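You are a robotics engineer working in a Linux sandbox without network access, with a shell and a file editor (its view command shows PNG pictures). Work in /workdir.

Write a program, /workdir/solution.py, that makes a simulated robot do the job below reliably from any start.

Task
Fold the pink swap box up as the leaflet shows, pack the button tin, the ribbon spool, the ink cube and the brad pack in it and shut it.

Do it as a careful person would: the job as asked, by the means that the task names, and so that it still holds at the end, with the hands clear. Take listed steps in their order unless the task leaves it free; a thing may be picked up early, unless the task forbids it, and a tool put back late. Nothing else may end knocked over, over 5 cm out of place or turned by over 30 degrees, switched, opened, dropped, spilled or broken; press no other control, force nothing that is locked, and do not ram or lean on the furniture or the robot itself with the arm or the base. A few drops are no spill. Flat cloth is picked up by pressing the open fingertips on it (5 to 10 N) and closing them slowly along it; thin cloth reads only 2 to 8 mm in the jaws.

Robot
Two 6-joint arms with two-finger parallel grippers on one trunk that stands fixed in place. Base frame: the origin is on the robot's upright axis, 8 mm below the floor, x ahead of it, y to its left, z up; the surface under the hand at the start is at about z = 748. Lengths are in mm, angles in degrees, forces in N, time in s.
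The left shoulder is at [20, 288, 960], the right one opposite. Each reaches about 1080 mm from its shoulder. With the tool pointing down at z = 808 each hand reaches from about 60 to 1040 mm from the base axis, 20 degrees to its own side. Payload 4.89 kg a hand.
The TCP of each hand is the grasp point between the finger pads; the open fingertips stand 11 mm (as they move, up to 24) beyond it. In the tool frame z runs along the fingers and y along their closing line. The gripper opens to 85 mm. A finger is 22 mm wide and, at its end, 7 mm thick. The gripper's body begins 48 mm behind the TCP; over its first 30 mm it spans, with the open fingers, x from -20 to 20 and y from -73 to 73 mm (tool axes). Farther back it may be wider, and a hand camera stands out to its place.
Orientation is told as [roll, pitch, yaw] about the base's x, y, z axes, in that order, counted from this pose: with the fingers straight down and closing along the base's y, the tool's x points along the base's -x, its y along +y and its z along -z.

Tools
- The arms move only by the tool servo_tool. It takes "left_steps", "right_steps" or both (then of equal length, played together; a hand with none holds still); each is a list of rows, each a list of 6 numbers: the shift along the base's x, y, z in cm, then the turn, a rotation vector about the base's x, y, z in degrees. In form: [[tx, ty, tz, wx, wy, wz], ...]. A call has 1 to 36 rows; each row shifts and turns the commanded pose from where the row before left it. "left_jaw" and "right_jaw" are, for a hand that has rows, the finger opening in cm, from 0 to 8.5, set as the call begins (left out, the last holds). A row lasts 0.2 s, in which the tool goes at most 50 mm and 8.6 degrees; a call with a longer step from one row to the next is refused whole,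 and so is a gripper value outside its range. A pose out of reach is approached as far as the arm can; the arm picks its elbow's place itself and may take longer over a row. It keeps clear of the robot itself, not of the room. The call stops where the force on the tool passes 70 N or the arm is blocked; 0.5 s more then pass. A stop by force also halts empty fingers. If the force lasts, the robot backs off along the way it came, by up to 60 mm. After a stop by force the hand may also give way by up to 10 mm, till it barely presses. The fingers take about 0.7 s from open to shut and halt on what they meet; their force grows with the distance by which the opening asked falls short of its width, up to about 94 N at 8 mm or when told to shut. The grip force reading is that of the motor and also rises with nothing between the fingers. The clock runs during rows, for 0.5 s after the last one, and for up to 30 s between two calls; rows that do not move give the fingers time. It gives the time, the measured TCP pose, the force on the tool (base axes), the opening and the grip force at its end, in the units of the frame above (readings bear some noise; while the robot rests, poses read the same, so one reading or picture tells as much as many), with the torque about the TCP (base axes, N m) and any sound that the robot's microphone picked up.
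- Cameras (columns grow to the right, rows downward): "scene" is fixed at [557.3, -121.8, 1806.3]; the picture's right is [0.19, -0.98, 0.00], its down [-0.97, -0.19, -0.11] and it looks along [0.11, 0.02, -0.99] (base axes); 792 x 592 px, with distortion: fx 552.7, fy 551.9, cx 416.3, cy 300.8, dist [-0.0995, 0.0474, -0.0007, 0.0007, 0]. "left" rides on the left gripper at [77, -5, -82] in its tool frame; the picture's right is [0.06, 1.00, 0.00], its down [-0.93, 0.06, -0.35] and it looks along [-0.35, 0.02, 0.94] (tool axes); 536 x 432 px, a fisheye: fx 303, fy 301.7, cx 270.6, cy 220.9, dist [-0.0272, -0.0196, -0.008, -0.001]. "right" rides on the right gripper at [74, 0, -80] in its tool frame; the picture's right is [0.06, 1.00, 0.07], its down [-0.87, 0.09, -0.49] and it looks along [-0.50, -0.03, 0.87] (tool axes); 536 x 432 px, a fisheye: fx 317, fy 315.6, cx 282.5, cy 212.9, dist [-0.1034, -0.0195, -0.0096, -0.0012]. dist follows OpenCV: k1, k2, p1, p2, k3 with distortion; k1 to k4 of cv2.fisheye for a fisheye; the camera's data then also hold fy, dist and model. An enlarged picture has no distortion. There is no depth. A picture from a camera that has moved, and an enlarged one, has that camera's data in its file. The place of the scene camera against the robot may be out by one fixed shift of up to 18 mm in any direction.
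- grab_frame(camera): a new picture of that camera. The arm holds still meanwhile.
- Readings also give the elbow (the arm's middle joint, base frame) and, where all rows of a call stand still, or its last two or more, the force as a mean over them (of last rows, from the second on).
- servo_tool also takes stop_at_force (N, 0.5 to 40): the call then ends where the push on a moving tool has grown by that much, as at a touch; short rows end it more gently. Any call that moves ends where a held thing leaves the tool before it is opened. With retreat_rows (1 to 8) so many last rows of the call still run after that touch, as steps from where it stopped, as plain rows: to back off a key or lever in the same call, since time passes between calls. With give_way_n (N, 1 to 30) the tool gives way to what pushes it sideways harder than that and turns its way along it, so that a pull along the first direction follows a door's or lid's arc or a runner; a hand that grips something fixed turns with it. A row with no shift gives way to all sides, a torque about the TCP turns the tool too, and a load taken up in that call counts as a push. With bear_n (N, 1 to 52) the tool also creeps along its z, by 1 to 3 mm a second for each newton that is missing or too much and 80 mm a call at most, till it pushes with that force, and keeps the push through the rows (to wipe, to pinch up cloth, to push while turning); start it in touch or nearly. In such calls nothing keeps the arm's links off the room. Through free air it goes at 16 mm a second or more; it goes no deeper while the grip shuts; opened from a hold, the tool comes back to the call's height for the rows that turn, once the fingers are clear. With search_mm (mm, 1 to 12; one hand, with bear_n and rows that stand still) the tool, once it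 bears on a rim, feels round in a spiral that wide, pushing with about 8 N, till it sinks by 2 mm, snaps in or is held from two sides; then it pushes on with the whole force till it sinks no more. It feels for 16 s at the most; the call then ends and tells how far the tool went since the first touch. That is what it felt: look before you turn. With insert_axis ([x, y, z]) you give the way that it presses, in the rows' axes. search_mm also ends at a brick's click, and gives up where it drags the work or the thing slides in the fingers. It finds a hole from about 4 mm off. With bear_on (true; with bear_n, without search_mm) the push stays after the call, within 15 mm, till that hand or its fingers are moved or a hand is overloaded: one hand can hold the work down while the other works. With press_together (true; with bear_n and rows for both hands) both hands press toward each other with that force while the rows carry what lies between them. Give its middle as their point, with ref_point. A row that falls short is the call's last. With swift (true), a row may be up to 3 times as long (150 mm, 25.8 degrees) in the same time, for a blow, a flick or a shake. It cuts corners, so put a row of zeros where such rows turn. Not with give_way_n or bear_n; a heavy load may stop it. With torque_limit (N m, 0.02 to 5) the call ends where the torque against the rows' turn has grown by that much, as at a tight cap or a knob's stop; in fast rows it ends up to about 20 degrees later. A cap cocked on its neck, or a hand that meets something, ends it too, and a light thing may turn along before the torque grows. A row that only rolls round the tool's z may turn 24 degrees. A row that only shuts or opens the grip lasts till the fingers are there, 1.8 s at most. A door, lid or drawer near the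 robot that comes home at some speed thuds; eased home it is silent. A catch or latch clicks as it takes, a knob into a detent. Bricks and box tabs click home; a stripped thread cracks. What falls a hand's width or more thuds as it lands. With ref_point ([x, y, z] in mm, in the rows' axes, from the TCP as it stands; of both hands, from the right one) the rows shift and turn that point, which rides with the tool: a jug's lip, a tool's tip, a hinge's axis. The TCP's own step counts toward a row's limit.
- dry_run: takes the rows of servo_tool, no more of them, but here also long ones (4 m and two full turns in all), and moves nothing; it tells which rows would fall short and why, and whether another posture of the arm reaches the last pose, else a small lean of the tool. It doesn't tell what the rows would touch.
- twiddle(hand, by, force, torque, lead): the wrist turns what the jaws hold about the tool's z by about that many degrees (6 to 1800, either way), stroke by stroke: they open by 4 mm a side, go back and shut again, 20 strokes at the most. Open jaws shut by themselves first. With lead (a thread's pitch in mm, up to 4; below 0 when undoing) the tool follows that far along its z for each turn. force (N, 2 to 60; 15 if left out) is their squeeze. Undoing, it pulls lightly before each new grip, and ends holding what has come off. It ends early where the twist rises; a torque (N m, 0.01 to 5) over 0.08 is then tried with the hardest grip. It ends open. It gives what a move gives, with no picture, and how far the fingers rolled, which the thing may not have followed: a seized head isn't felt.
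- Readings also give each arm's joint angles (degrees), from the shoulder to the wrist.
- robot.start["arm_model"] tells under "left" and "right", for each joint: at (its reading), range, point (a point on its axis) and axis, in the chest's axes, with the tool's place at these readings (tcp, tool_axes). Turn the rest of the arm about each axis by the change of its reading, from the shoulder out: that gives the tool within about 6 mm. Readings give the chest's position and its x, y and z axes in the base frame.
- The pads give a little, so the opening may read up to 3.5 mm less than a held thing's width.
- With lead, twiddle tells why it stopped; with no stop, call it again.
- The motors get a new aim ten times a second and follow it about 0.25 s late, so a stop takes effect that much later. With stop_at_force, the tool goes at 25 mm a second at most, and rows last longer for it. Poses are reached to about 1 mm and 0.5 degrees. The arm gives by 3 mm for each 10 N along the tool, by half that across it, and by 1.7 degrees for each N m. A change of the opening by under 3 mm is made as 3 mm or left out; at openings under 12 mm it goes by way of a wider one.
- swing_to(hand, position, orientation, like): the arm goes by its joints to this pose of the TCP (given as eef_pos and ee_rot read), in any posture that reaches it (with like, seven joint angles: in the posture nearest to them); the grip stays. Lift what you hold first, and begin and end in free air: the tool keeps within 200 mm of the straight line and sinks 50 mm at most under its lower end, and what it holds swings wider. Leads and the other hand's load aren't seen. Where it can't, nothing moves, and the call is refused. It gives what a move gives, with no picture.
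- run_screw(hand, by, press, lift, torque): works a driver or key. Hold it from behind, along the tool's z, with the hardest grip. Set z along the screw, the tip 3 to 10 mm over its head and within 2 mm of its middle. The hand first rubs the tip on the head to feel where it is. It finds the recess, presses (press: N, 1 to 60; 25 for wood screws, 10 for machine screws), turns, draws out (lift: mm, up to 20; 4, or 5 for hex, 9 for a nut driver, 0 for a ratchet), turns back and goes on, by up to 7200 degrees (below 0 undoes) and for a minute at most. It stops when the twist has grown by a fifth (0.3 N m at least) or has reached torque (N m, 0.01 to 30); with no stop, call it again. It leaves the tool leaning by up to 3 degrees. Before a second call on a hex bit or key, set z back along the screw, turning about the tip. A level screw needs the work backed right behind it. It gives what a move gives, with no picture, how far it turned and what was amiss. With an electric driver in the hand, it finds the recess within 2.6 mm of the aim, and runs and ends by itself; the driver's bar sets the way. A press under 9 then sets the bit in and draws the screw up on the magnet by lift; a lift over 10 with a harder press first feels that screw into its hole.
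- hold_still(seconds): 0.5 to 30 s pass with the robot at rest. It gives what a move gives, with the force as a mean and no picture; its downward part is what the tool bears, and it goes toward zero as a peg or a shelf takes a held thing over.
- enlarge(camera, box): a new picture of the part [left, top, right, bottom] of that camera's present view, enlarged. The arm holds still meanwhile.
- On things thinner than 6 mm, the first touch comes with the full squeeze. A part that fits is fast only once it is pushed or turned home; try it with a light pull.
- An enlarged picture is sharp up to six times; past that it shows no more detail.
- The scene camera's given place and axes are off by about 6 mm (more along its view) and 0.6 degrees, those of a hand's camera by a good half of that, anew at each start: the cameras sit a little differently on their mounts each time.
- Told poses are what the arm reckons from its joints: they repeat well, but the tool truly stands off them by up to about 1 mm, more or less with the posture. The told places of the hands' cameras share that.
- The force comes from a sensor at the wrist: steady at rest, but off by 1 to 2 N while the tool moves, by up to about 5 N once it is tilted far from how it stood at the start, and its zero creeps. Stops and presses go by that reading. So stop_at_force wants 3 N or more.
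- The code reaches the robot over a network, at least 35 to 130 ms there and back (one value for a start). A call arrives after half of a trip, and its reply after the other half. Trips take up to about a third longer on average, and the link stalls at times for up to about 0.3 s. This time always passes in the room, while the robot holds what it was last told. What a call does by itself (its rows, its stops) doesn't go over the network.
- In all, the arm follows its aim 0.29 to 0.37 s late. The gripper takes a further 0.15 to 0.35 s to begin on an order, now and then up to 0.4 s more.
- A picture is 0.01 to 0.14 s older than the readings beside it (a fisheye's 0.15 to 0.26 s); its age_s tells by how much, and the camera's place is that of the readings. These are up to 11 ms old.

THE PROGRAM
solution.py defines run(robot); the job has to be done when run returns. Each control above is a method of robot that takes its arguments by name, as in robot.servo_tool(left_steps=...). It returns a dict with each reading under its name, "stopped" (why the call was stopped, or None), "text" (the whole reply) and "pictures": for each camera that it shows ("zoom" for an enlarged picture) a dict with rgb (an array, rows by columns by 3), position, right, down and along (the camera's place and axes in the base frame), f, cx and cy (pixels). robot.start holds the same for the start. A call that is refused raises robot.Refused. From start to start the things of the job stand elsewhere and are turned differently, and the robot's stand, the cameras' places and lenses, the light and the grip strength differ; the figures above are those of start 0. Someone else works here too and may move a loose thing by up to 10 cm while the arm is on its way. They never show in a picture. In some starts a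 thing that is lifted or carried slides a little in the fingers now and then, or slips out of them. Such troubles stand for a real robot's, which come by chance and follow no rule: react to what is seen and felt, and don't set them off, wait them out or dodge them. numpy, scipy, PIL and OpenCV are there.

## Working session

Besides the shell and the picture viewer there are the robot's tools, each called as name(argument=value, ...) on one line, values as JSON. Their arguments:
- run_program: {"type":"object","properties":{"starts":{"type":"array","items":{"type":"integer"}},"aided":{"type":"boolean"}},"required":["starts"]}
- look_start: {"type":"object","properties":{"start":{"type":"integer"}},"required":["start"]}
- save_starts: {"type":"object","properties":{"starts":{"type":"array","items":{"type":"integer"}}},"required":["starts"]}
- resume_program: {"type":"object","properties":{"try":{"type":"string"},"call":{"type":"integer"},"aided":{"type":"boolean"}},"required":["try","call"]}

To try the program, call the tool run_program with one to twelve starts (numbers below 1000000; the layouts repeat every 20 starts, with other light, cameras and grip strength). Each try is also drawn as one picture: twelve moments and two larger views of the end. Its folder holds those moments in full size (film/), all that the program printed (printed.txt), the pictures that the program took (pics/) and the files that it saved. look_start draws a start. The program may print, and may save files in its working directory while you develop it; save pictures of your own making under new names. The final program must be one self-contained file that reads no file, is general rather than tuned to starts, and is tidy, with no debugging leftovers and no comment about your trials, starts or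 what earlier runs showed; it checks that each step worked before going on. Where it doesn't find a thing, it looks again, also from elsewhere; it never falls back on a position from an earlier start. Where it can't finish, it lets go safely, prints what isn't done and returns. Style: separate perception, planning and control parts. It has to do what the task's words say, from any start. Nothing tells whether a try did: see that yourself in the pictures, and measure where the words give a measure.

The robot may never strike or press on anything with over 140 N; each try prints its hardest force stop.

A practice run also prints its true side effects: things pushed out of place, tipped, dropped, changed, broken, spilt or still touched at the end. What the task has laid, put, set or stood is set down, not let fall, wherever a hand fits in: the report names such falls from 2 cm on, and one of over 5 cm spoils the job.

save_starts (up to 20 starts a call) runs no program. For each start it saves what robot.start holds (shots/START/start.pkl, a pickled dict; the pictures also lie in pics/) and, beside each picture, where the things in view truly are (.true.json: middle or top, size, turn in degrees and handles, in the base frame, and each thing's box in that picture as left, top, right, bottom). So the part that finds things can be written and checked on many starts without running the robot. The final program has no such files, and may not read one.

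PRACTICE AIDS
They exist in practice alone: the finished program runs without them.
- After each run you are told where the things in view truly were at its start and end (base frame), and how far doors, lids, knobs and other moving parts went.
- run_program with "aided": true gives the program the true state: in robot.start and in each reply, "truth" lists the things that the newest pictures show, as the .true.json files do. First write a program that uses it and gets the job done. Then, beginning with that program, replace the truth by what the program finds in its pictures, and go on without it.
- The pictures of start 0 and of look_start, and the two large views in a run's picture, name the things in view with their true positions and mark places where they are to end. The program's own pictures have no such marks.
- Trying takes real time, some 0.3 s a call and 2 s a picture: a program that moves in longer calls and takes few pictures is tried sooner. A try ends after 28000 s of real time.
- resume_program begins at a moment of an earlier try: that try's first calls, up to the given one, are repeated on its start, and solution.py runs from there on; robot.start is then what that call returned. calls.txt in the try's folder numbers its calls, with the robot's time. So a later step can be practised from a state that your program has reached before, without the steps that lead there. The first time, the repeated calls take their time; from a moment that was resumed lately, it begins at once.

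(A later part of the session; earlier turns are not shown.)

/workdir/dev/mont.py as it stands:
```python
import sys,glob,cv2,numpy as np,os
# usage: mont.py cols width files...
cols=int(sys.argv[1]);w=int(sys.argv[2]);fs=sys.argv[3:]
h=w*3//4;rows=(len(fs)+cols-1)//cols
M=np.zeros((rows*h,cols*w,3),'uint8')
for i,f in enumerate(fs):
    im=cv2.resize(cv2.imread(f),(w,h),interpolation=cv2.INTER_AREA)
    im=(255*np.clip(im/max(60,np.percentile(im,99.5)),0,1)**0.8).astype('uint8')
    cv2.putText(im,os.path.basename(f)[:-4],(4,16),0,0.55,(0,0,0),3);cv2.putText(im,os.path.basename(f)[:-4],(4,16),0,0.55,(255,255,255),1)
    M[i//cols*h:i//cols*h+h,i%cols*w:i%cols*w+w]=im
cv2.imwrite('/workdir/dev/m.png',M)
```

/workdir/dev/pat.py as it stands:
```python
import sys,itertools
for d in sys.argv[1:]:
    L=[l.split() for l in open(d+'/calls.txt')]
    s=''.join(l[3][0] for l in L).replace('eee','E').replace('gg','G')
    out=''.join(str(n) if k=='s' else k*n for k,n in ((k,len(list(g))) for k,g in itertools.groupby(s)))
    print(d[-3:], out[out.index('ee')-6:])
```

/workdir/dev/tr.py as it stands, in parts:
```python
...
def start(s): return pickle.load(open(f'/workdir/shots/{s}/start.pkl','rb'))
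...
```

```bash
cd /workdir && ls src && wc -l src/* solution.py && diff solution.py dev/solution_139.py && echo same && cat mk.sh && ls runs | tail -12
```

```text
00_head.py
10_models.py
20_see.py
21_seebox.py
22_seethings.py
30_routes.py
40_plan.py
50_rig.py
55_eyes.py
60_job.py
   116 src/00_head.py
   247 src/10_models.py
   108 src/20_see.py
   261 src/21_seebox.py
   170 src/22_seethings.py
   418 src/30_routes.py
   366 src/40_plan.py
   234 src/50_rig.py
    57 src/55_eyes.py
   571 src/60_job.py
  2548 solution.py
  5096 total
same
#!/bin/bash
# mk.sh            -> clean solution ; mk.sh dev [FIX] [UNTIL] -> with logging
cd /workdir; cat src/*.py > solution.py
if [ "$1" = dev ]; then cat dev/aid.py dev/wrap.py >> solution.py; echo "FIX=${2:-0};UNTIL='$3'" >> solution.py; fi
python3 -m py_compile solution.py
136_start528
138_start528
139_start530
139_start531
139_start532
139_start533
139_start534
139_start535
139_start536
139_start537
139_start538
139_start539
```

```bash
cd /workdir && grep -n "def \|^class " solution.py
```

```text
19:class Trouble(Exception):
23:class Blocked(Exception):
27:class OutOfReach(Blocked):
39:def unit(vector):
44:def cos(degrees):
48:def sin(degrees):
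52:def atan2(y, x):
56:def shift(x=0.0, y=0.0, z=0.0):
62:def turn(axis, degrees=1.0):
68:def tilt(degrees, toward=0.0):
73:def carry(pose, points):
77:def inverse(pose):
81:def difference(start, end):
87:def steps(first, last, stride):
92:def circle(radius):
97:def at_height(points, z=0.0):
102:def along_outline(corners, stride):
110:def outside(corners, points):
133:def blank_panels():
134:    def mirrored(points):
169:def on_panel(name, points, margin=0.0):
174:def panel_points(name, stride=12.0):
185:class Box:
188:    def __init__(self, x, y, z, yaw):
193:    def pose(self):
197:    def swing(self):
201:    def folded(self, folds):
206:    def moved(self, x=0.0, y=0.0, yaw=0.0):
211:    def hinge(self, name):
215:    def sheet(self, name):
221:    def reach(self, name, radius=None):
229:    def points(self, names=PANELS):
232:    def raised_points(self):
248:def fingertip(gap):
253:def gripper_balls(gap):
264:class Wall(namedtuple("Wall", "way distance")):
269:    def clearance(self, centres, radii):
273:class Arm:
278:    def __init__(self, hand, start):
285:    def solve(self, poses):
309:    def orientation(self, joints):
316:    def shun(self, pose):
320:    def ease(self, poses):
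331:    def balls(self, poses, gap):
346:    def shy(self, poses, keep=10.0):
356:    def glide(self, start, end, count):
371:class View:
374:    def __init__(self, camera, picture, balls, mounts):
384:    def pose(self):
390:    def project(self, points):
406:    def unmasked(self):
421:    def grain(self, place):
425:    def sample(self, image, points):
432:    def shows(self, points):
435:    def tell_pink(self, pink, wood):
441:    def cast(self, points, height):
447:def level_grid(centre, half, cell):
453:def chroma(rgb):
459:def blur(image, cells):
463:def correlate(image, kernel):
468:def peak(image):
483:def panel_rim(name, stride=8.0):
499:def family(names):
505:def first_hit(sheets, eye, points):
516:def rim_marks(sheets, eye):
534:def visible_marks(box, view, names):
545:def edge_offsets(view, marks, reach):
558:class BoxFit:
561:    def __init__(self, box, views, folds=(), names=PANELS, height=0.05, mounts=()):
571:    def apply(self, values):
576:    def misses(self, values, matches):
586:    def step(self, reach):
605:    def run(self, reaches=(8, 5, 3, 3)):
611:def agreement(box, views, names=PANELS):
618:def unclaimed(box, view, names):
625:def rim_scores(box, sheets, view, probe):
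641:def cover_scores(box, sheets, view, shrink=4):
643:    def outlines(name, sheet):
648:    def filled(polygons):
661:def scan_folds(box, views, ranges):
677:def lid_fold(box, views):
681:    def likeness(fold):
689:def search_box(box, views, half, yaws, cell=4.0):
712:def track_box(box, views, scans=(), settled=()):
752:def colour_drift(view, centre):
762:def colour_masks(tints):
764:    def distance(known):
772:def roundness(rgb, diameter, cell):
788:def find_item(view, name, centre, half):
809:def item_points(item):
817:def hull(points):
822:def ground_under(view, box, spots, reach=65.0):
840:def drawings(view, box, level):
856:def find_leaflet(view, box):
869:def find_board(view, box, items):
875:def find_table(view, box, outlines):
892:def find_wall(view, rim):
918:def touch(frame, point, facing=np.eye(4), spot=(0.0, 0.0, 0.0), gap=0.0):
927:def above(pose, height):
931:def behind(pose, distance):
935:def sweep(hinge, facing, radius, angles, along=0.0):
945:def bearing_of(frame):
949:def walk_route(floor, length, gap, roll, hand, force=7.0):
958:    def pose(point, yaw, tip, finger, up=0.0):
962:    def first(out, height, yaw=skew, tip=0.0):
965:    def second(out, height, up=0.0, level=False):
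978:def side_routes(box, name, bend=167, dwell=6.0):
994:def ear_routes(box, name, bend):
1004:    def easing(facing, angle):
1007:    def pushing(facing, angle):
1024:def front_raise_routes(box):
1037:def front_lock_routes(box):
1043:    def astride(out, height, lean=0.0, gap=0.0):
1047:    def spot(wall, over):
1052:    def clasping(over, lean):
1080:def back_routes(box):
1095:def wall_share(box):
1100:def lid_raised(box, angle):
1105:def lid_upright(box, wall):
1109:def lid_routes(box):
1113:    def hooking(angle, clear=0.0):
1126:def wall_arc(box, pose, fold):
1133:def balanced(box):
1138:def lid_release(box, pose):
1147:def slide_routes(box, move):
1160:def spin_leg(box, pose, yaw, move):
1166:def wing_routes(box, name):
1179:def twisted(pose, pinch, wing, twist):
1184:def flap_routes(box, pose):
1188:    def swing(first, last):
1205:def tuck_folds(box):
1210:def shut_routes(box):
1218:    def hooking(angle, clear=0.0):
1224:    def pushing(wall, fold, reach, lean, gap=0.0):
1229:    def astride(fold, gap=OPEN):
1233:    def off(pose, *offsets):
1257:def tuck_route(box, hold):
1266:    def pushing(lid, flaps):
1282:def base_holds(box, bearings=range(0, 360, 45)):
1290:def tab_press(box, hold):
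1298:def wall_holds(box):
1305:def slot(box, name):
1311:def grips(box, item):
1335:def flipped(route):
1340:def corrected(route, correction):
1345:def either_way(routes):
1349:def hover(hold):
1353:def poses_of(route):
1357:def swept(box, *passing):
1362:def apart(centres, radii, others, other_radii):
1372:def off_body(points):
1378:def comfort(*margins):
1385:def prospect(scores):
1391:def stagger(arms, tracks):
1397:    def clearance(lag):
1404:class Planner:
1405:    def __init__(self, arms, first_balls):
1410:    def note_wall(self, wall):
1418:    def furnish(self, box, leaflet, board, ground):
1431:    def admit_to_board(self):
1434:    def park(self, hand, table, aside=210.0):
1439:    def home(self, hand, place, back=190.0, height=295.0):
1451:    def nearest(self, place):
1454:    def overhead(self, hand, place, yaw, height=230.0):
1459:    def room(self, centres, radii, table):
1468:    def judge(self, hand, route, table):
1475:    def pair(self, box, routes, holds, keep_off, workers=HANDS, sequel=None):
1505:    def crossing(self, box, stage):
1516:    def beside(self, box, routes, worker, other):
1526:    def passage(self, box, hand, goal, other):
1533:    def pinned_stage(self, box, routes, passing):
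1537:    def lock_stage(self, box):
1542:    def wing_stage(self, wing, box, hand, pose):
1545:    def flap_stage(self, box, hand, pose):
1548:    def shut_stage(self, box):
1551:    def margins(self, panel, box, hand, pose):
1569:    def spin(self, panel, box, hand, pose):
1585:    def lid_stage(self, box):
1606:    def card_room(self, box):
1611:    def leeway(self, box, moves, zones):
1623:    def relief(self, box, plan, score):
1635:    def roomier(self, box, edges=(), choices=(), radius=125.0):
1656:    def fetch(self, box, item, others):
1691:class Rig:
1698:    def __init__(self, robot):
1703:    def pose(self, hand):
1708:    def force(self, hand):
1711:    def gap(self, hand):
1714:    def balls(self):
1718:    def note(self, reply):
1722:    def wait(self, seconds):
1725:    def play(self, tracks, jaws=None, **options):
1744:    def recover(self, stopped, tracks):
1759:    def move(self, paths, jaws=None, stride=45.0, swing=8.0, **options):
1773:    def travel(self, goals, jaws=None, swift=True):
1790:    def jaws(self, hand, gap, rows=2):
1793:    def feel(self, hand, way, unloaded, push):
1804:    def follow(self, hand, route, *names):
1817:    def loaded(self, pose, force):
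1822:    def press(self, hand, pose, force):
1835:    def brace(self, hand, force):
1842:    def tow(self, hand, way, force):
1850:    def relax(self, hand, force):
1855:    def lower(self, hand, pose, force):
1863:    def holding(self, hand, force=8.0):
1866:    def bite(self, hand, gap):
1871:    def grip(self, hand, width):
1886:    def retrace(self, hand, way):
1891:    def set_down(self, hand, pose):
1900:    def strive(self, hand, poses, gap):
1908:    def withdraw(self, table, hands=HANDS):
1921:class Eyes:
1924:    def __init__(self, rig):
1932:    def view(self, camera, picture):
1937:    def stand_in(self, camera):
1940:    def sift(self, box, views):
1948:    def grab_all(self, cameras, points=None):
1951:    def grab(self, camera, points=None):
1964:    def learn_colours(self, box, views):
1992:class Bench:
1995:    def __init__(self, rig, planner):
2001:    def table(self):
2004:    def go(self, goals):
2007:    def park(self, aside=210.0):
2010:    def pictures(self, points, margin=45.0, hands=HANDS, back=190.0, height=295.0):
2016:    def align(self, box, views, doubt):
2021:    def find_blank(self, doubt, views=()):
2039:    def calibrate(self, doubt, *yaws):
2058:    def look(self, *scans, hands=HANDS, back=None):
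2071:    def glance(self, hands):
2081:    def spot(self, name, view, centre, half):
2089:    def in_box(self, place):
2092:    def packed(self, name):
2095:    def haunts(self, name):
2104:    def survey(self, *names):
2119:class Job:
2120:    def __init__(self, robot):
2127:    def box(self):
2130:    def expect(self, folds):
2133:    def steps(self):
2150:    def attempt(self, step):
2166:    def feel_table(self):
2177:    def make_room(self, edge, *choices):
2181:    def slide(self, move):
2196:    def take_places(self, plan):
2209:    def pin(self, stage, force=34.0):
2212:    def release(self, stage):
2215:    def work(self, routes, *passing):
2225:    def check(self, folds):
2232:    def get_ready(self, tries):
2246:    def handiness(self, side):
2252:    def raise_side(self, index, tries):
2261:    def fold_ear(self, ear, tries):
2267:    def square_side(self, side, tries):
2274:    def raise_front(self, tries):
2281:    def lock_front(self, tries):
2303:    def seat_tabs(self, stage):
2324:    def raise_back(self, tries):
2335:    def spin(self, hand, panel):
2343:    def shape_lid(self, tries):
2362:    def take_lid(self):
2381:    def look_past(self, hand, *scans):
2394:    def fold_wing(self, hand, wing):
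2409:    def sweep_wing(self, hand, wing, route):
2430:    def bend_wing(self, hand, wing, route):
2441:    def fold_flap(self, hand):
2450:    def pack(self, name, tries):
2476:    def peer(self, hand, pose, item):
2480:    def hover_over(self, name, trust_survey):
2505:    def shut(self, tries):
2519:    def tuck_lid_in(self):
2537:def run(robot):
```

```bash
cd /workdir && sed -n 1300,1335p solution.py && sed -n 1654,1920p solution.py
```

```text
    grid = itertools.product((-20, 0, 20), (36, 42), (0, 180))
    return np.array([touch(box.pose, (x, -83, 53), turn(Z, -90) @ tilt(lean) @ ACROSS, (0, -2, 0))
                     @ turn(Z, roll) for x, lean, roll in grid])


def slot(box, name):
    """Where a supply is to stand in the box, clear of the wings and the flap."""
    side, row = SLOTS[name]
    return box.pose @ shift(side * (52 - SUPPLIES[name].width / 2), row, CARD)


def grips(box, item):
    """Pairs of poses in which to take a supply and to set it down in its slot."""
    kind = SUPPLIES[item.name]
    turns = range(0, 360, 30 if kind.round else 90 if kind.width == kind.length else 180)
    for cant, lean, yaw, facing in itertools.product((0, 10, -10), (0, 13, -13, 26, -26), turns, (90, 270)):
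        grip = touch(np.eye(4), (0, 0, 3.5 + HALF_WIDTH * abs(sin(lean))), tilt(lean), gap=kind.width)
        take = shift(*item.place) @ turn(Z, item.yaw + yaw) @ turn(X, cant) @ grip
        yield above(take, 30 * abs(sin(cant))), slot(box, item.name) @ turn(Z, facing) @ grip


# ======================================================================================
# Planning: which hand does what, and in which posture
# ======================================================================================

Stage = namedtuple("Stage", "score worker route hold")
NO_STAGE = Stage(-np.inf, None, None, None)
AMPLE, CRAMPED = 40.0, -12.0
HOVER = 100.0
ASIDE = 440.0
SIDEWAYS = -45, 0, 45, 135, 180, 225
MAST, MAST_RADIUS = (-90.0, 0.0), 35.0
DECK_EDGE = 165.0, 802.0


def flipped(route):
        return moves[np.argmax(comfort(*margins) - strain / 3 - effort)]

    def fetch(self, box, item, others):
        """The best way to carry a supply into the box, low over whatever lies between."""
        things = np.vstack([box.raised_points()] + [item_points(other) for other in others])
        near, plan = cKDTree(things), cKDTree(things[:, :2])
        width, best = SUPPLIES[item.name].width, NO_STAGE
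        fingers = [(x, side * (width / 2 + y), 12) for x in (-8, 0, 8) for y in (10, 15) for side in (-1, 1)]
        for (take, put), hand in itertools.product(grips(box, item), HANDS):
            cost = 150 * (1 + take[2, 2]) + 6 * (hand != self.nearest(item.place))
            if AMPLE - cost <= best.score or self.arms[hand].ease([[take], [put]]).min() < 0:
                continue
            way = [take] + self.arms[hand].glide(take, put, int(np.linalg.norm((put - take)[:3, 3]) / 25) + 3)
            under = plan.query_ball_point([pose[:2, 3] for pose in way], 80.0)
            way = [above(pose, (things[k, 2] - item.place[2]).max(initial=10) + 10 + take[2, 3] - pose[2, 3])
                   for pose, k in zip(way, under)]
            high = shift(*(50 * unit(self.arms[hand].shoulder - take[:3, 3]) + 80 * Z))
            route = {"near": Leg([high @ behind(take, HOVER), behind(take, HOVER)], OPEN),
                     "take": Leg([behind(take, 30), take], width + 18),
                     "carry": Leg(way, width),
                     "put": Leg([put], width),
                     "leave": Leg([behind(put, HOVER), high @ behind(put, HOVER)], OPEN)}
            reach, space, track, sizes = self.judge(hand, route, box.place[2])
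            body = 3 * (near.query(track, distance_upper_bound=120)[0] - sizes)[:, FINGER_BALLS:].min()
            gap = 4 * (near.query(carry(take, fingers))[0].min() - 5)
            parked = self.arms[OTHER[hand]].balls([self.park(OTHER[hand], box.place[2], ASIDE)], OPEN)
            cost += np.linalg.norm(difference(take, put)[1]) / 40
            score = comfort(reach, space, body, gap, apart(*parked, track, sizes)[0]) - cost
            if score > best.score:
                best = Stage(score, hand, route, None)
        return best


# ======================================================================================
# Control: the robot
# ======================================================================================

class Rig:
    """Moves the hands through poses and keeps the newest readings."""

    ROWS = 36
    GIVE = 0.4
    CLEAR = 280.0

    def __init__(self, robot):
        self.robot, self.now, self.heard = robot, robot.start, ""
        self.arms = {hand: Arm(hand, robot.start) for hand in HANDS}
        self.aims = {hand: self.pose(hand) for hand in HANDS}

    def pose(self, hand):
        pose = shift(*self.now[hand + "_eef_pos"])
        pose[:3, :3] = Rotation.from_euler("xyz", self.now[hand + "_ee_rot"], degrees=True).as_matrix()
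        return pose @ DOWN

    def force(self, hand):
        return np.array(self.now[hand + "_ft_force"], float)

    def gap(self, hand):
        return float(self.now[hand + "_opening"])

    def balls(self):
        parts = [self.arms[hand].balls(self.pose(hand), self.gap(hand)) for hand in HANDS]
        return np.vstack([centres for centres, _ in parts]), np.hstack([radii for _, radii in parts])

    def note(self, reply):
        self.now = reply
        self.heard += "".join(line for line in reply["text"].splitlines() if "heard" in line)

    def wait(self, seconds):
        self.note(self.robot.hold_still(seconds=seconds))

    def play(self, tracks, jaws=None, **options):
        """Run one row for each pose."""
        jaws = {hand + "_jaw": gap / 10 for hand, gap in (jaws or {}).items()}
        count = max(map(len, tracks.values()))
        tracks = {hand: track + track[-1:] * (count - len(track)) for hand, track in tracks.items()}
        done = 0
        while done < count:
            part = {hand: [self.aims[hand]] + track[done:done + self.ROWS]
                    for hand, track in tracks.items()}
            rows = {hand + "_steps": [[*(move / 10).tolist(), *spin.tolist()]
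                                      for move, spin in map(difference, poses, poses[1:])]
                    for hand, poses in part.items()}
            self.note(self.robot.servo_tool(**rows, **jaws, **options))
            stopped, short = self.now["stopped"], "out of reach" in self.now["text"]
            if stopped or short:
                return self.recover(stopped, {hand: track[done:] for hand, track in tracks.items()})
            self.aims.update({hand: poses[-1] for hand, poses in part.items()})
            done += self.ROWS

    def recover(self, stopped, tracks):
        """A call also ends when a panel slips off the fingers; then the rest of it is still run."""
        rest = {hand: [self.aims[hand]] for hand in HANDS}
        for hand in HANDS:
            load = self.force(hand) * (np.linalg.norm(self.force(hand)) > 8)
            self.aims[hand] = shift(*(-self.GIVE * load)) @ self.pose(hand)
            if re.search(f"{hand} hand( out of reach|.*the arm was blocked)", self.now["text"]):
                self.arms[hand].shun(self.aims[hand])
        if "left the tool" not in self.now["text"]:
            raise Blocked(stopped) if stopped else OutOfReach("a pose was out of reach")
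        row = re.search(r"stopped in row (\d+)", self.now["text"])
        for hand, track in tracks.items():
            rest[hand] = track[min(int(row[1]) if row else self.ROWS, len(track)) - 1:]
        self.move(rest)

    def move(self, paths, jaws=None, stride=45.0, swing=8.0, **options):
        """Lead each hand through its poses, by at most stride mm and swing degrees a row."""
        tracks = {}
        for hand, path in paths.items():
            tracks[hand] = []
            for start, end in zip([self.aims[hand], *path], path):
                move, spin = difference(start, end)
                count = int(max(np.linalg.norm(move) / stride, np.linalg.norm(spin) / swing)) + 1
                for k in np.arange(1, count + 1) / count:
                    pose = turn(spin, k) @ start
                    pose[:3, 3] = start[:3, 3] + k * move
                    tracks[hand].append(pose)
        self.play(tracks, jaws, **options)

    def travel(self, goals, jaws=None, swift=True):
        """Go through free air, then take the measured poses as the commanded ones."""
        stride, swing = (70.0, 16.0) if swift else (40.0, 7.0)
        tracks = {}
        for hand, goal in goals.items():
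            way = [self.aims[hand]] + self.arms[hand].glide(self.aims[hand], goal, 12)
            longest = np.linalg.norm(list(map(difference, way, way[1:])), axis=-1).max(axis=0)
            count = int(12 * (longest / (stride, swing)).max()) + 1
            tracks[hand] = self.arms[hand].glide(self.aims[hand], goal, count) + [goal]
        if len(tracks) == 2:
            _, lag = stagger(self.arms, {hand: [self.aims[hand]] + tracks[hand] for hand in HANDS})
            for hand, delay in zip(HANDS, (-lag, lag)):
                tracks[hand] = [self.aims[hand]] * delay + tracks[hand]
        self.play(tracks, jaws, **({"swift": True} if swift else {}))
        for hand in goals:
            self.aims[hand] = self.pose(hand)

    def jaws(self, hand, gap, rows=2):
        self.play({hand: [self.aims[hand]] * rows}, {hand: gap})

    def feel(self, hand, way, unloaded, push):
        """Inch along a way till the hand pushes about as hard as wanted; gives the shift made."""
        start = self.aims[hand]
        for _ in range(2):
            missing = push - (unloaded - self.force(hand)) @ way
            if abs(missing) > 1.5:
                self.move({hand: [shift(*(way * np.clip(0.6 * missing, -2, 2))) @ self.aims[hand]] * 2})
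        if (unloaded - self.force(hand)) @ way < 1.0:
            self.move({hand: [start]})
        return (self.aims[hand] - start)[:3, 3]

    def follow(self, hand, route, *names):
        """Run the named legs of a route, or all of them."""
        offset = np.zeros(3)
        for leg in (route[name] for name in names or route):
            start, unloaded = self.aims[hand], self.force(hand)
            poses = [shift(*offset) @ pose for pose in leg.poses]
            guard = {"stop_at_force": leg.limit} if leg.limit else {}
            self.move({hand: poses}, {hand: leg.gap}, leg.stride, leg.swing, **guard)
            if leg.push:
                offset += self.feel(hand, unit((poses[-1] - start)[:3, 3]), unloaded, leg.push)
            if leg.dwell:
                self.wait(leg.dwell)

    def loaded(self, pose, force):
        """The aim that pushes straight down at a pose; the arm gives twice as much along the tool."""
        along = pose[:3, 2]
        return shift(*(-self.GIVE * force * unit(Z + along[2] * along))) @ pose

    def press(self, hand, pose, force):
        """Come down on something and bear on it by the arm's own springiness."""
        unloaded, load = self.force(hand), force
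        rising = [self.loaded(pose, push) for push in (5, force / 2, force, force)]
        self.move({hand: [above(pose, 8), above(pose, 3), *rising]}, {hand: 0.0})
        for _ in range(2):
            missing = force - (self.force(hand) - unloaded)[2]
            if missing > 0.2 * force:
                load += 1.2 * min(missing, force / 2)
                self.move({hand: [self.loaded(pose, load)] * 2})
        if not 0.4 * force < (self.force(hand) - unloaded)[2] < force + 25:
            raise Blocked("the holding hand did not meet the card where it was seen")

    def brace(self, hand, force):
        """Shift the load of a hand that bears on something, till it feels this force."""
        for _ in range(2):
            missing = force - self.force(hand)
            if np.linalg.norm(missing) > 3.0:
                self.move({hand: [shift(*(-self.GIVE * missing)) @ self.aims[hand]] * 2})

    def tow(self, hand, way, force):
        """Follow a way as much higher or lower as keeps up an upward pull; gives its true end."""
        unloaded, lift = self.force(hand), self.GIVE * force
        for pose in way + way[-1:]:
            self.move({hand: [above(pose, lift)] * 2}, stride=8.0)
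            lift += self.GIVE * np.clip(force - (unloaded - self.force(hand))[2], -10, force)
        return above(way[-1], lift - self.GIVE * force)

    def relax(self, hand, force):
        """Bear on only lightly."""
        spring = (self.pose(hand) - self.aims[hand])[:3, 3]
        self.move({hand: [self.loaded(shift(*spring) @ self.aims[hand], force)]})

    def lower(self, hand, pose, force):
        """Go slowly toward a pose; tells whether a touch ended the move."""
        try:
            self.play({hand: [pose]}, stop_at_force=force)
        except Blocked:
            return True
        return False

    def holding(self, hand, force=8.0):
        return self.now[hand + "_grasp_force"] > force

    def bite(self, hand, gap):
        """The jaws make no small changes, so they come to a gap from a wider one."""
        self.jaws(hand, self.gap(hand) + 4, 1)
        self.jaws(hand, gap, 3)

    def grip(self, hand, width):
        """Feel for the thing's true width, then squeeze no harder than is needed; a pack would crush."""
        for gap in np.arange(1.08 * width, 0.85 * width, -0.6):
            self.bite(hand, gap)
            if self.holding(hand, 0.8):
                break
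        else:
            raise Blocked("the fingers closed on nothing")
        for gap in self.gap(hand) - np.arange(2.7, 10.0, 1.4):
            self.bite(hand, gap)
            if self.holding(hand, 11.0):
                break
        if not self.holding(hand):
            raise Blocked("the fingers get no hold")

    def retrace(self, hand, way):
        """Go back along the part of a way that the hand has come."""
        reached = np.linalg.norm((np.array(way) - self.aims[hand])[:, :3, 3], axis=1).argmin()
        self.move({hand: way[reached::-1]})

    def set_down(self, hand, pose):
        """Lower what the hand holds till it stands, let go and draw the fingers off it."""
        if not self.holding(hand):
            raise Blocked("the thing slipped out of the fingers")
        self.move({hand: [above(pose, 14)]}, stride=20.0)
        self.lower(hand, above(pose, -5), 4.0)
        self.jaws(hand, self.gap(hand) + 8, 3)
        self.move({hand: [behind(pose, 20), behind(pose, 65)]})

    def strive(self, hand, poses, gap):
        """Go through some poses as nearly as the arm reaches; a row that falls short ends its call."""
        for pose in poses:
            for _ in range(5):
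                with contextlib.suppress(OutOfReach):
                    self.move({hand: [pose]}, {hand: gap}, stride=25.0)
                    break

    def withdraw(self, table, hands=HANDS):
        """Let go of any card, back off and rise; a hand that pins the box down goes last."""
        for hand in sorted(hands, key=lambda hand: self.force(hand)[2]):
            height = self.aims[hand][2, 3] - table
            if height < self.CLEAR:
                gap = OPEN if height > 120 else min(self.gap(hand) + 14, OPEN)
                clear = behind(self.aims[hand], 90)
                way = self.arms[hand].shy([clear, above(clear, max(table + self.CLEAR - clear[2, 3], 0))])
                with contextlib.suppress(Blocked):
                    self.jaws(hand, gap, 3)
                    self.strive(hand, way, gap)
```

```bash
cd /workdir && sed -n 1985,2170p solution.py && sed -n 2445,2548p solution.py
```

```text
WING_SPRING = 3.5
ANY_FOLD = range(0, 126, 2)
FRONT_AT_REST = {"front wall": 50.0, "wall top": 38.0}
SPRUNG = {"front wall": range(0, 64, 4), "wall top": range(0, 60, 4)}
LID_SCAN = {"back wall": range(0, 94, 3), "lid": range(-2, 100, 3)}


class Bench:
    """What is known of the things on the table, kept up to date by looking."""

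    def __init__(self, rig, planner):
        self.rig, self.planner, self.eyes = rig, planner, Eyes(rig)
        self.box, self.settled = Box(*WORK_AREA, 0.0), {"inner wall"}
        self.leaflet, self.items, self.standoff = None, {}, STANDOFFS[0]

    @property
    def table(self):
        return self.box.place[2]

    def go(self, goals):
        self.rig.travel(goals, dict.fromkeys(goals, OPEN))

    def park(self, aside=210.0):
        self.go({hand: self.planner.park(hand, self.table, aside) for hand in HANDS})

    def pictures(self, points, margin=45.0, hands=HANDS, back=190.0, height=295.0):
        """Views of some points from the scene camera and from the hands' lookouts."""
        self.go({hand: self.planner.home(hand, self.box.place, back, height) for hand in hands})
        around = (points[::5, None] + circle(margin)).reshape(-1, 3)
        return self.eyes.grab_all(("scene", *hands), around)

    def align(self, box, views, doubt):
        """Fit the flat box and the cameras' mounts; doubt is how far off the table's height may be."""
        self.eyes.learn_colours(box, views)
        return BoxFit(box, views, height=doubt, mounts=self.eyes.mounts).run((20, 14, 8, 5, 3, 3))

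    def find_blank(self, doubt, views=()):
        """Search the table for the flat box; new pictures are taken with the arms out of the way."""
        for aside in (320.0, 210.0, ASIDE):
            self.eyes.mounts.update({camera: np.zeros(6) for camera in self.eyes.mounts})
            self.eyes.dazzled.clear()
            if not views:
                self.park(aside)
                views = self.eyes.grab_all(self.eyes.mounts)
            scene = [view for view in views if view.camera == "scene"]
            rough = search_box(self.box, scene, 450, range(0, 360, 4))
            views = self.eyes.sift(rough, views)
            box = self.align(rough, views, doubt)
            if agreement(box, views) > SURE:
                self.box = box
                return
            views = ()
        raise Trouble("the flat box is not to be seen")

    def calibrate(self, doubt, *yaws):
        """Learn how the cameras sit, from views of the blank; one hand also looks down at each yaw."""
        for _ in range(3):
            hand, views = self.planner.nearest(self.box.place), self.pictures(self.box.points())
            hand = OTHER[hand] if hand in self.eyes.dazzled else hand
            for yaw in yaws:
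                self.go({hand: self.planner.overhead(hand, self.box.place, yaw),
                         OTHER[hand]: self.planner.home(OTHER[hand], self.box.place, 330)})
                views.append(self.eyes.grab(hand))
            views = self.eyes.sift(self.box, views)
            if hand in self.eyes.dazzled:
                continue
            box = self.align(self.box, views, doubt)
            if min(agreement(box, [view]) for view in views) > SURE:
                self.box = box
                return
            self.find_blank(doubt)
        raise Trouble("the cameras do not agree on where the box is")

    def look(self, *scans, hands=HANDS, back=None):
        """Measure the box anew, from farther off if the first pictures do not show it."""
        extremes = [{name: angles[end] for ranges in scans for name, angles in ranges.items()}
                    for end in (0, -1)]
        points = np.vstack([self.box.folded(folds).points() for folds in ({}, *extremes)])
        for farther, margin in ((0, 45.0), (90, 150.0), (200, 200.0)):
            views = self.pictures(points, margin, hands, (back or self.standoff) + farther, 295 + farther / 3)
            found = track_box(self.box, views, scans, self.settled)
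            if found:
                self.box = found
                return views
        raise Blocked("the box is not to be seen")

    def glance(self, hands):
        """A last look from where the hands are; gives the small correction that it calls for."""
        views, before = self.eyes.grab_all(hands), self.box.pose
        bent = [name for name, fold in self.box.folds.items() if abs(fold) > 10 and name not in self.settled]
        found = BoxFit(self.box, views, bent).run((5, 3))
        if agreement(found, views) < 0.35 or np.abs(found.place - self.box.place).max() > 5:
            raise Blocked("the box is no longer where it was")
        self.box.place = found.place
        return found.pose @ inverse(before)

    def spot(self, name, view, centre, half):
        """Look for a supply about a place, and note where it is."""
        level = CARD if self.in_box(centre) else BOARD
        item = find_item(view, name, np.array([*centre[:2], self.table + level]), half)
        if item:
            self.items[name] = item
        return item

    def in_box(self, place):
        return bool(on_panel("base", carry(inverse(self.box.pose), place[:3])))

    def packed(self, name):
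        return np.linalg.norm(self.items[name].place - slot(self.box, name)[:3, 3]) < 15

    def haunts(self, name):
        """Where to look for a supply: from where it was to the box, else by the others, else anywhere."""
        if name in self.items:
            last, box = self.items[name].place, self.box.place[:3]
            return (last, 190), ((last + box) / 2, np.linalg.norm(last - box) / 2 + 200)
        if self.items:
            return [(item.place, 190) for item in self.items.values()]
        return [] if SUPPLIES[name].round else [(self.box.place, 600)]

    def survey(self, *names):
        """Find the leaflet and these supplies, from various sides if need be; gives the scene view."""
        for aside in (210.0, ASIDE, 320.0):
            self.park(aside)
            scene = self.eyes.grab("scene")
            if self.leaflet is None:
                self.leaflet = find_leaflet(scene, self.box)
            for view in itertools.chain([scene], map(self.eyes.grab, HANDS)):
                names = [name for name in names
                         if not any(self.spot(name, view, *haunt) for haunt in self.haunts(name))]
                if self.leaflet is not None and not names:
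                    return scene
        raise Trouble("the leaflet or one of the supplies is not to be seen")


class Job:
    def __init__(self, robot):
        self.rig = Rig(robot)
        self.planner = Planner(self.rig.arms, self.rig.balls())
        self.bench = Bench(self.rig, self.planner)
        self.sides, self.unsure = SIDES, []

    @property
    def box(self):
        return self.bench.box

    def expect(self, folds):
        self.bench.box = self.box.folded({name: folds[name] for name in folds.keys() - self.bench.settled})

    def steps(self):
        """Each step with its name; a step is given its count of earlier tries and tells if it is done."""
        yield "find the box", self.get_ready
        yield "raise one side", functools.partial(self.raise_side, 0)
        yield "raise the other side", functools.partial(self.raise_side, 1)
        for ear in EARS:
            yield f"fold in the {ear}", functools.partial(self.fold_ear, ear)
        for side in SIDES:
            yield f"square the {side}", functools.partial(self.square_side, side)
        yield "raise the front wall", self.raise_front
        yield "lock the front wall over the ears", self.lock_front
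        yield "raise the back wall", self.raise_back
        yield "fold the lid's wings and flap", self.shape_lid
        for name in SUPPLIES:
            yield f"pack the {name}", functools.partial(self.pack, name)
        yield "shut the box", self.shut

    def attempt(self, step):
        """Try a step till it is done; each try is looked at from elsewhere, in case one view misleads."""
        reason = "it did not come out right"
        for tries, standoff in zip(range(TRIES), itertools.cycle(STANDOFFS)):
            self.bench.standoff = standoff
            try:
                if step(tries):
                    return
            except Blocked as hitch:
                reason = str(hitch)
                self.rig.withdraw(self.bench.table)
                self.bench.look(*self.unsure)
        raise Trouble(reason)

    # ---- moves that several steps share

    def feel_table(self):
        """Press a fingertip on the middle of the base; tells how high the table under it lies."""
        hand, spot = self.planner.nearest(self.box.place), carry(self.box.pose, CARD * Z)
        pose = self.planner.overhead(hand, spot, 0, fingertip(0))
        self.rig.travel({hand: above(pose, HOVER), OTHER[hand]: self.planner.home(OTHER[hand], spot, 330)},
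        self.rig.travel({OTHER[hand]: hover(stage.hold)}, {OTHER[hand]: 0.0})
        self.pin(stage)
        self.rig.follow(hand, stage.route)
        self.release(stage)

    def pack(self, name, tries):
        self.unsure = []
        self.planner.admit_to_board()
        dazzled = bool(self.bench.eyes.dazzled)
        if tries or dazzled:
            self.bench.survey(name)
            if self.bench.packed(name):
                return True
        hand, route = self.hover_over(name, trust_survey=tries > 1 or dazzled)
        start, take = route["take"].poses
        self.rig.move({hand: [route["near"].poses[-1], start, start]}, {hand: route["take"].gap})
        if self.rig.lower(hand, take, 6.0):
            raise Blocked(f"the fingers met something on their way down to the {name}")
        self.rig.grip(hand, SUPPLIES[name].width)
        try:
            self.rig.move({hand: route["carry"].poses})
            self.bench.glance(HANDS)
        except Blocked:
            self.rig.retrace(hand, route["carry"].poses)
            self.rig.set_down(hand, take)
            raise
        self.rig.set_down(hand, *route["put"].poses)
        self.rig.follow(hand, route, "leave")
        self.bench.spot(name, self.bench.eyes.grab(hand), slot(self.box, name)[:3, 3], 40)
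        return self.bench.packed(name)

    def peer(self, hand, pose, item):
        self.rig.move({hand: [pose] * 2})
        return self.bench.spot(item.name, self.bench.eyes.grab(hand), item.place, 140)

    def hover_over(self, name, trust_survey):
        """Bring a hand over a supply and look again, till it is seen to lie still.

        Where the hand's camera cannot make it out, the place that was just surveyed may have to do.
        """
        for _ in range(4):
            item = self.bench.items[name]
            others = [other for other in self.bench.items.values() if other is not item]
            score, hand, route, _ = self.planner.fetch(self.box, item, others)
            if score < -25:
                raise Blocked(f"no hand can get at the {name}")
            self.bench.go({hand: route["near"].poses[0],
                           OTHER[hand]: self.planner.park(OTHER[hand], self.bench.table, ASIDE)})
            high, low = route["near"].poses
            seen = self.peer(hand, low, item) or self.peer(hand, high, item) or trust_survey and item
            if not seen:
                raise Blocked(f"the {name} is no longer where it was")
            period = 90 if SUPPLIES[name].width == SUPPLIES[name].length else 180
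            twist = (seen.yaw - item.yaw + period / 2) % period - period / 2
            if np.linalg.norm(seen.place - item.place) < 10 and abs(twist) < 12:
                correction = shift(*seen.place) @ turn(Z, twist) @ shift(*-item.place)
                route["carry"].poses[0] = correction @ route["carry"].poses[0]
                return hand, {**route, **corrected({"take": route["take"]}, correction)}
        raise Blocked(f"the {name} does not lie still")

    def shut(self, tries):
        self.unsure = [LID_SCAN]
        self.bench.settled.update((*WINGS, "flap"))
        self.bench.look()
        self.tuck_lid_in()
        self.rig.wait(3.0)
        self.expect({"back wall": 88.0, "lid": 94.0})
        views = self.bench.look(LID_SCAN)
        folds = self.box.folds
        if folds["back wall"] > 75 and folds["lid"] > 65:
            folds["back wall"] = 88.0
            folds["lid"] = lid_fold(self.box, views)
        return self.box.swing > SHUT

    def tuck_lid_in(self):
        """One hand brings the lid over; the other first backs the box, then leads the flap in."""
        stage = self.take_places(self.planner.shut_stage)
        lid, tuck = stage.route, tuck_route(self.box, stage.hold)
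        worker, helper = stage.worker, OTHER[stage.worker]
        self.rig.move({helper: [above(stage.hold, height) for height in (8, 2, -3.5)]})
        self.rig.follow(worker, lid, *itertools.takewhile(lambda name: name != "enter", lid))
        self.rig.follow(helper, tuck, "off")
        if self.box.swing < TUCKED:
            self.rig.follow(helper, tuck, "bend")
            self.rig.play({worker: lid["enter"].poses, helper: tuck["enter"].poses}, stop_at_force=25.0)
            self.rig.follow(helper, tuck, "away")
        self.rig.follow(worker, lid, "down")
        self.rig.follow(helper, tuck, "press")
        self.rig.follow(worker, lid, "leave")
        self.rig.follow(helper, tuck, "leave")


def run(robot):
    """Do the steps in their order; whatever stops them, let go and tell what is left undone."""
    job = Job(robot)
    steps_left = list(job.steps())
    try:
        while steps_left:
            job.attempt(steps_left[0][1])
            steps_left.pop(0)
        print("The box is folded, packed and shut.")
    except Exception as trouble:
        job.rig.withdraw(job.bench.table)
        print(f"Stopped: {trouble}. Not done: " + "; ".join(name for name, _ in steps_left) + ".")
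```

```bash
cd /workdir && cat runs/139_start534/printed.txt | tail -20; sed -n 385,415p runs/139_start534/calls.txt; ls runs/139_start534/pics | sed -n '1,400p' | awk -F_ '$1>=430 && $1<=470' ; python3 dev/pat.py runs/139_*; sed -n 738,752p solution.py; grep -n "SLOTS" solution.py
```

```text
The box is folded, packed and shut.
385 713.1 s servo_tool
386 713.2 s grab_frame
387 716.0 s servo_tool
388 718.0 s servo_tool
389 719.2 s servo_tool
390 721.0 s servo_tool
391 722.4 s servo_tool
392 724.2 s servo_tool
393 725.9 s servo_tool
394 727.7 s servo_tool
395 729.1 s servo_tool
396 730.9 s servo_tool
397 732.1 s servo_tool
398 733.9 s servo_tool
399 735.3 s servo_tool
400 737.3 s servo_tool
401 743.2 s servo_tool
402 743.3 s grab_frame
403 743.5 s grab_frame
404 745.4 s servo_tool
405 747.0 s servo_tool
406 748.6 s servo_tool
407 751.2 s servo_tool
408 751.3 s enlarge
409 751.5 s enlarge
410 751.7 s enlarge
411 753.8 s servo_tool
412 753.9 s grab_frame
413 758.6 s servo_tool
414 760.2 s servo_tool
415 760.4 s grab_frame
431_right.json
431_right.png
435_right.json
435_right.png
451_left.json
451_left.png
452_right.json
452_right.png
458_zoom.json
458_zoom.png
459_zoom.json
459_zoom.png
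460_zoom.json
460_zoom.png
462_scene.json
462_scene.png
465_right.json
465_right.png
530 1G11h3ee10h1h1ee11h1h1ee2ee6h5E2g38G4E1g2g39G5g2g23G5g2g29G5g2g17G5g1E1G17h1E
531 1G11h3ee10h1h1ee10h1h1ee2ee6h5E2g19G5g2g11G5g2g15G5g2g27G5g1E1G17h1E
532 1G11h3ee10h1h1ee11h1h1ee2ee7h5E2g21G5g2g15G5g2g17G5g2g23G5g1E1G17h1E
533 1G10h3ee10h1h1ee10h1h1ee2ee7h5E2g33G5g2g19G5g2g27G5g2g27G5g1E1G17h1E
534 E1G9h3ee10h1h1ee10h1h1ee2ee7h5E2g30G4E1g2g31G5g2g15G4E1g2g15G5g2g21G5g1E1G17h1E
535 1G11h3ee10h1h1ee10h1h1ee2ee6h5E2g23G5g2g23G5g2g19G5g2g19G5g1E1G17h1E
536 1G10h3ee10h1h1ee10h1h1ee2ee7h5E2g17G5g2g21G5g2g17G5g2g15G5g1E1G17h1E
537 1G10h3ee10h1h1ee10h1h1ee2ee7h5E2g23G5g2g29G5g2g17G5g2g2g9G5g1E1G17h1E
538 E1G9h3ee10h1h1ee10h1h1ee2ee6h5E2g21G5g2g23G5g2g23G5g2g9G5g1E1G17h1E
539 1G10h3ee10h1h1ee10h1h1ee2ee7h5E2g19G5g2g19G5g2g23G5g2g25G5g1E1G17h1E

Kind = namedtuple("Kind", "tints cover round width length")
Item = namedtuple("Item", "name place yaw")
ITEM_HEIGHT, BOARD = 19.5, 6.0
STAND_FRONT = 180.0
SUPPLIES = {
    "button tin": Kind([(-0.27, -0.14)], 0.65, True, 46.0, 46.0),
    "ribbon spool": Kind([(0.50, -0.25), (0.36, 0.02)], 0.25, True, 42.0, 42.0),
    "ink cube": Kind([(0.14, 0.62), (-0.08, 0.32)], 0.5, False, 34.5, 34.5),
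    "brad pack": Kind([(-0.80, -0.45), (-0.62, -0.32)], 0.5, False, 34.0, 52.0),
}
OTHER_TINTS = (0.0, 0.0), (-0.14, -0.27), (-0.15, -0.45), (0.05, -0.35)


def colour_drift(view, centre):
915:SLOTS = dict(zip(SUPPLIES, itertools.product((-1, 1), (-25.0, 39.0))))
1307:    side, row = SLOTS[name]
```

```bash
cd /workdir && python3 dev/mont.py 2 700 runs/139_start534/pics/451_left.png runs/139_start534/pics/452_right.png && cat > solution.py <<'EOF'
def run(robot):
    print(robot.start["text"])
EOF
```

```text
(no output)
```

View /workdir/dev/m.png

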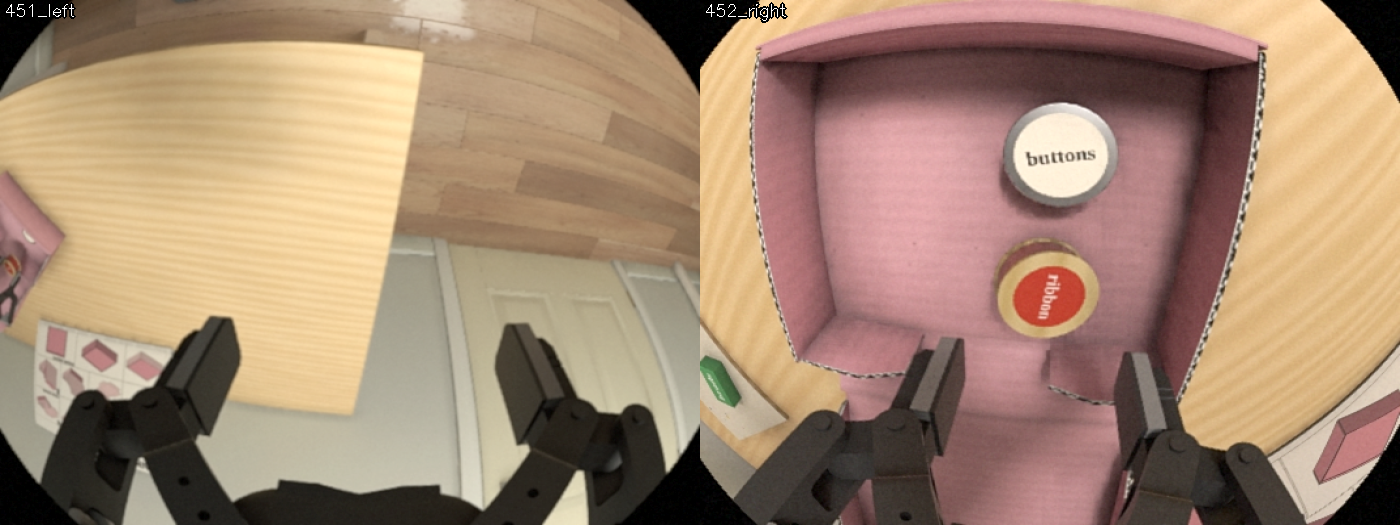

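resume_program(try="139_start534", call=401)

```text
start 534: the program ran to its end; ended at 743 s after 0 calls; force stops 0; side effects: ribbon spool was let fall 5 cm into its place; picture: runs/140_start534/film.png
truly, at the start (base frame, mm): pink swap box middle [503.0, -179.0, 750.0], turned -55.0 degrees; button tin middle [374.0, -430.0, 765.0], turned 73.0 degrees; pink swap box inside top [505.0, -178.0, 752.0], turned -55.0 degrees; ribbon spool middle [415.0, -574.0, 765.0], turned -76.0 degrees; ink cube middle [342.0, -563.0, 765.0], turned 160.0 degrees; brad pack middle [440.0, -466.0, 764.0], turned 127.0 degrees; pink swap box left back ear middle [525.0, -23.0, 750.0], turned to 0.0 degrees (shut 90.0, open 0.0); pink swap box left lid wing middle [617.0, 28.0, 750.0], turned to 0.0 degrees (shut 90.0, open 0.0); pink swap box back wall middle [591.0, -118.0, 750.0], turned to -0.0 degrees (shut 90.0, open 0.0); pink swap box lid middle [675.0, -61.0, 750.0], turned to 0.0 degrees (shut 90.0, open 0.0); supplies board middle [405.0, -509.0, 752.0], turned -108.0 degrees; pink swap box left side middle [437.0, -83.0, 750.0], turned to 0.0 degrees (shut 90.0, open 0.0); pink swap box lid flap middle [755.0, -6.0, 750.0], turned to 0.0 degrees (shut 90.0, open 0.0); pink swap box right front ear middle [481.0, -336.0, 750.0], turned to -0.0 degrees (shut 90.0, open 0.0); pink swap box right lid wing middle [738.0, -147.0, 750.0], turned to 0.0 degrees (shut 90.0, open 0.0); pink swap box right back ear middle [657.0, -215.0, 750.0], turned to 0.0 degrees (shut 90.0, open 0.0)
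truly, at the end (base frame, mm): pink swap box middle [555.0, -167.0, 750.0], turned -146.0 degrees; button tin middle [565.0, -129.0, 762.0], turned 45.0 degrees; pink swap box inside top [556.0, -168.0, 752.0], turned -146.0 degrees; ribbon spool middle [597.0, -182.0, 762.0], turned -64.0 degrees; ink cube middle [342.0, -563.0, 765.0], turned 160.0 degrees; brad pack middle [440.0, -466.0, 764.0], turned 127.0 degrees; pink swap box left back ear middle [652.0, -197.0, 775.0], turned to 88.5 degrees (shut 90.0, open 0.0); pink swap box left side middle [631.0, -116.0, 776.0], turned to 90.0 degrees (shut 90.0, open 0.0); pink swap box back wall middle [613.0, -254.0, 760.0], turned to 22.0 degrees (shut 90.0, open 0.0); pink swap box right back ear middle [547.0, -269.0, 775.0], turned to 85.9 degrees (shut 90.0, open 0.0); pink swap box wall top middle [511.0, -102.0, 800.0], turned to 92.5 degrees (shut 90.0, open 0.0); pink swap box inner wall middle [513.0, -105.0, 775.0], turned to 86.6 degrees (shut 90.0, open 0.0); pink swap box left front ear middle [563.0, -67.0, 775.0], turned to 89.6 degrees (shut 90.0, open 0.0); pink swap box front wall middle [509.0, -99.0, 776.0], turned to 89.4 degrees (shut 90.0, open 0.0); pink swap box right side middle [479.0, -218.0, 776.0], turned to 90.3 degrees (shut 90.0, open 0.0); pink swap box left lid wing middle [730.0, -276.0, 825.0], turned to 97.4 degrees (shut 90.0, open 0.0)
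truly, parts that move: pink swap box left back ear turns from 90 (shut) to 0 (open) degrees: 0 at the start, -73.1 to 151.8 on the way, 88.5 at the end; pink swap box left lid wing turns from 90 (shut) to 0 (open) degrees: 0 at the start, 0 to 166 on the way, 97.4 at the end; pink swap box back wall turns from 90 (shut) to 0 (open) degrees: -0 at the start, -0.2 to 87.1 on the way, 22 at the end; pink swap box lid turns from 90 (shut) to 0 (open) degrees: 0 at the start, 0 to 22.8 on the way, 7.5 at the end; pink swap box left side turns from 90 (shut) to 0 (open) degrees: 0 at the start, 0 to 159.2 on the way, 90 at the end; pink swap box lid flap turns from 90 (shut) to 0 (open) degrees: 0 at the start, -1.2 to 116.3 on the way, 64.7 at the end; pink swap box right front ear turns from 90 (shut) to 0 (open) degrees: -0 at the start, -73.8 to 148.4 on the way, 89.6 at the end; pink swap box right lid wing turns from 90 (shut) to 0 (open) degrees: 0 at the start, 0 to 162.8 on the way, 95.4 at the end
t: 743.2
left_eef_pos: [400.0, 440.0, 1058.6]
left_ee_rot: [0.1, -14.9, 0.1]
left_ft_force: [0.0, 1.0, 1.1]
left_ft_torque: [-0.16, 0.04, -0.06]
left_opening: 85.1
left_grasp_force: 0.1
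left_joint angles: [-32.8, -35.0, 0.0, 130.5, 108.2, 82.1, -31.8]
left_elbow: [-141.0, 282.1, 1307.9]
right_eef_pos: [600.9, -182.7, 839.9]
right_ee_rot: [-0.2, -0.1, -56.5]
right_ft_force: [0.2, 0.3, 0.0]
right_ft_torque: [-0.03, -0.03, 0.01]
right_opening: 44.5
right_grasp_force: 0.1
right_joint angles: [10.6, 25.6, 0.0, 106.2, 131.6, 90.2, 67.1]
right_elbow: [239.0, -379.1, 1343.0]
right joints allow a turn about the tool's z of: [100.0, -240.0]
chest position: [-0.0, 0.0, 959.9]
chest axes: [[1.0, 0.0, 0.0], [0.0, 1.0, 0.0], [0.0, 0.0, 1.0]]
```

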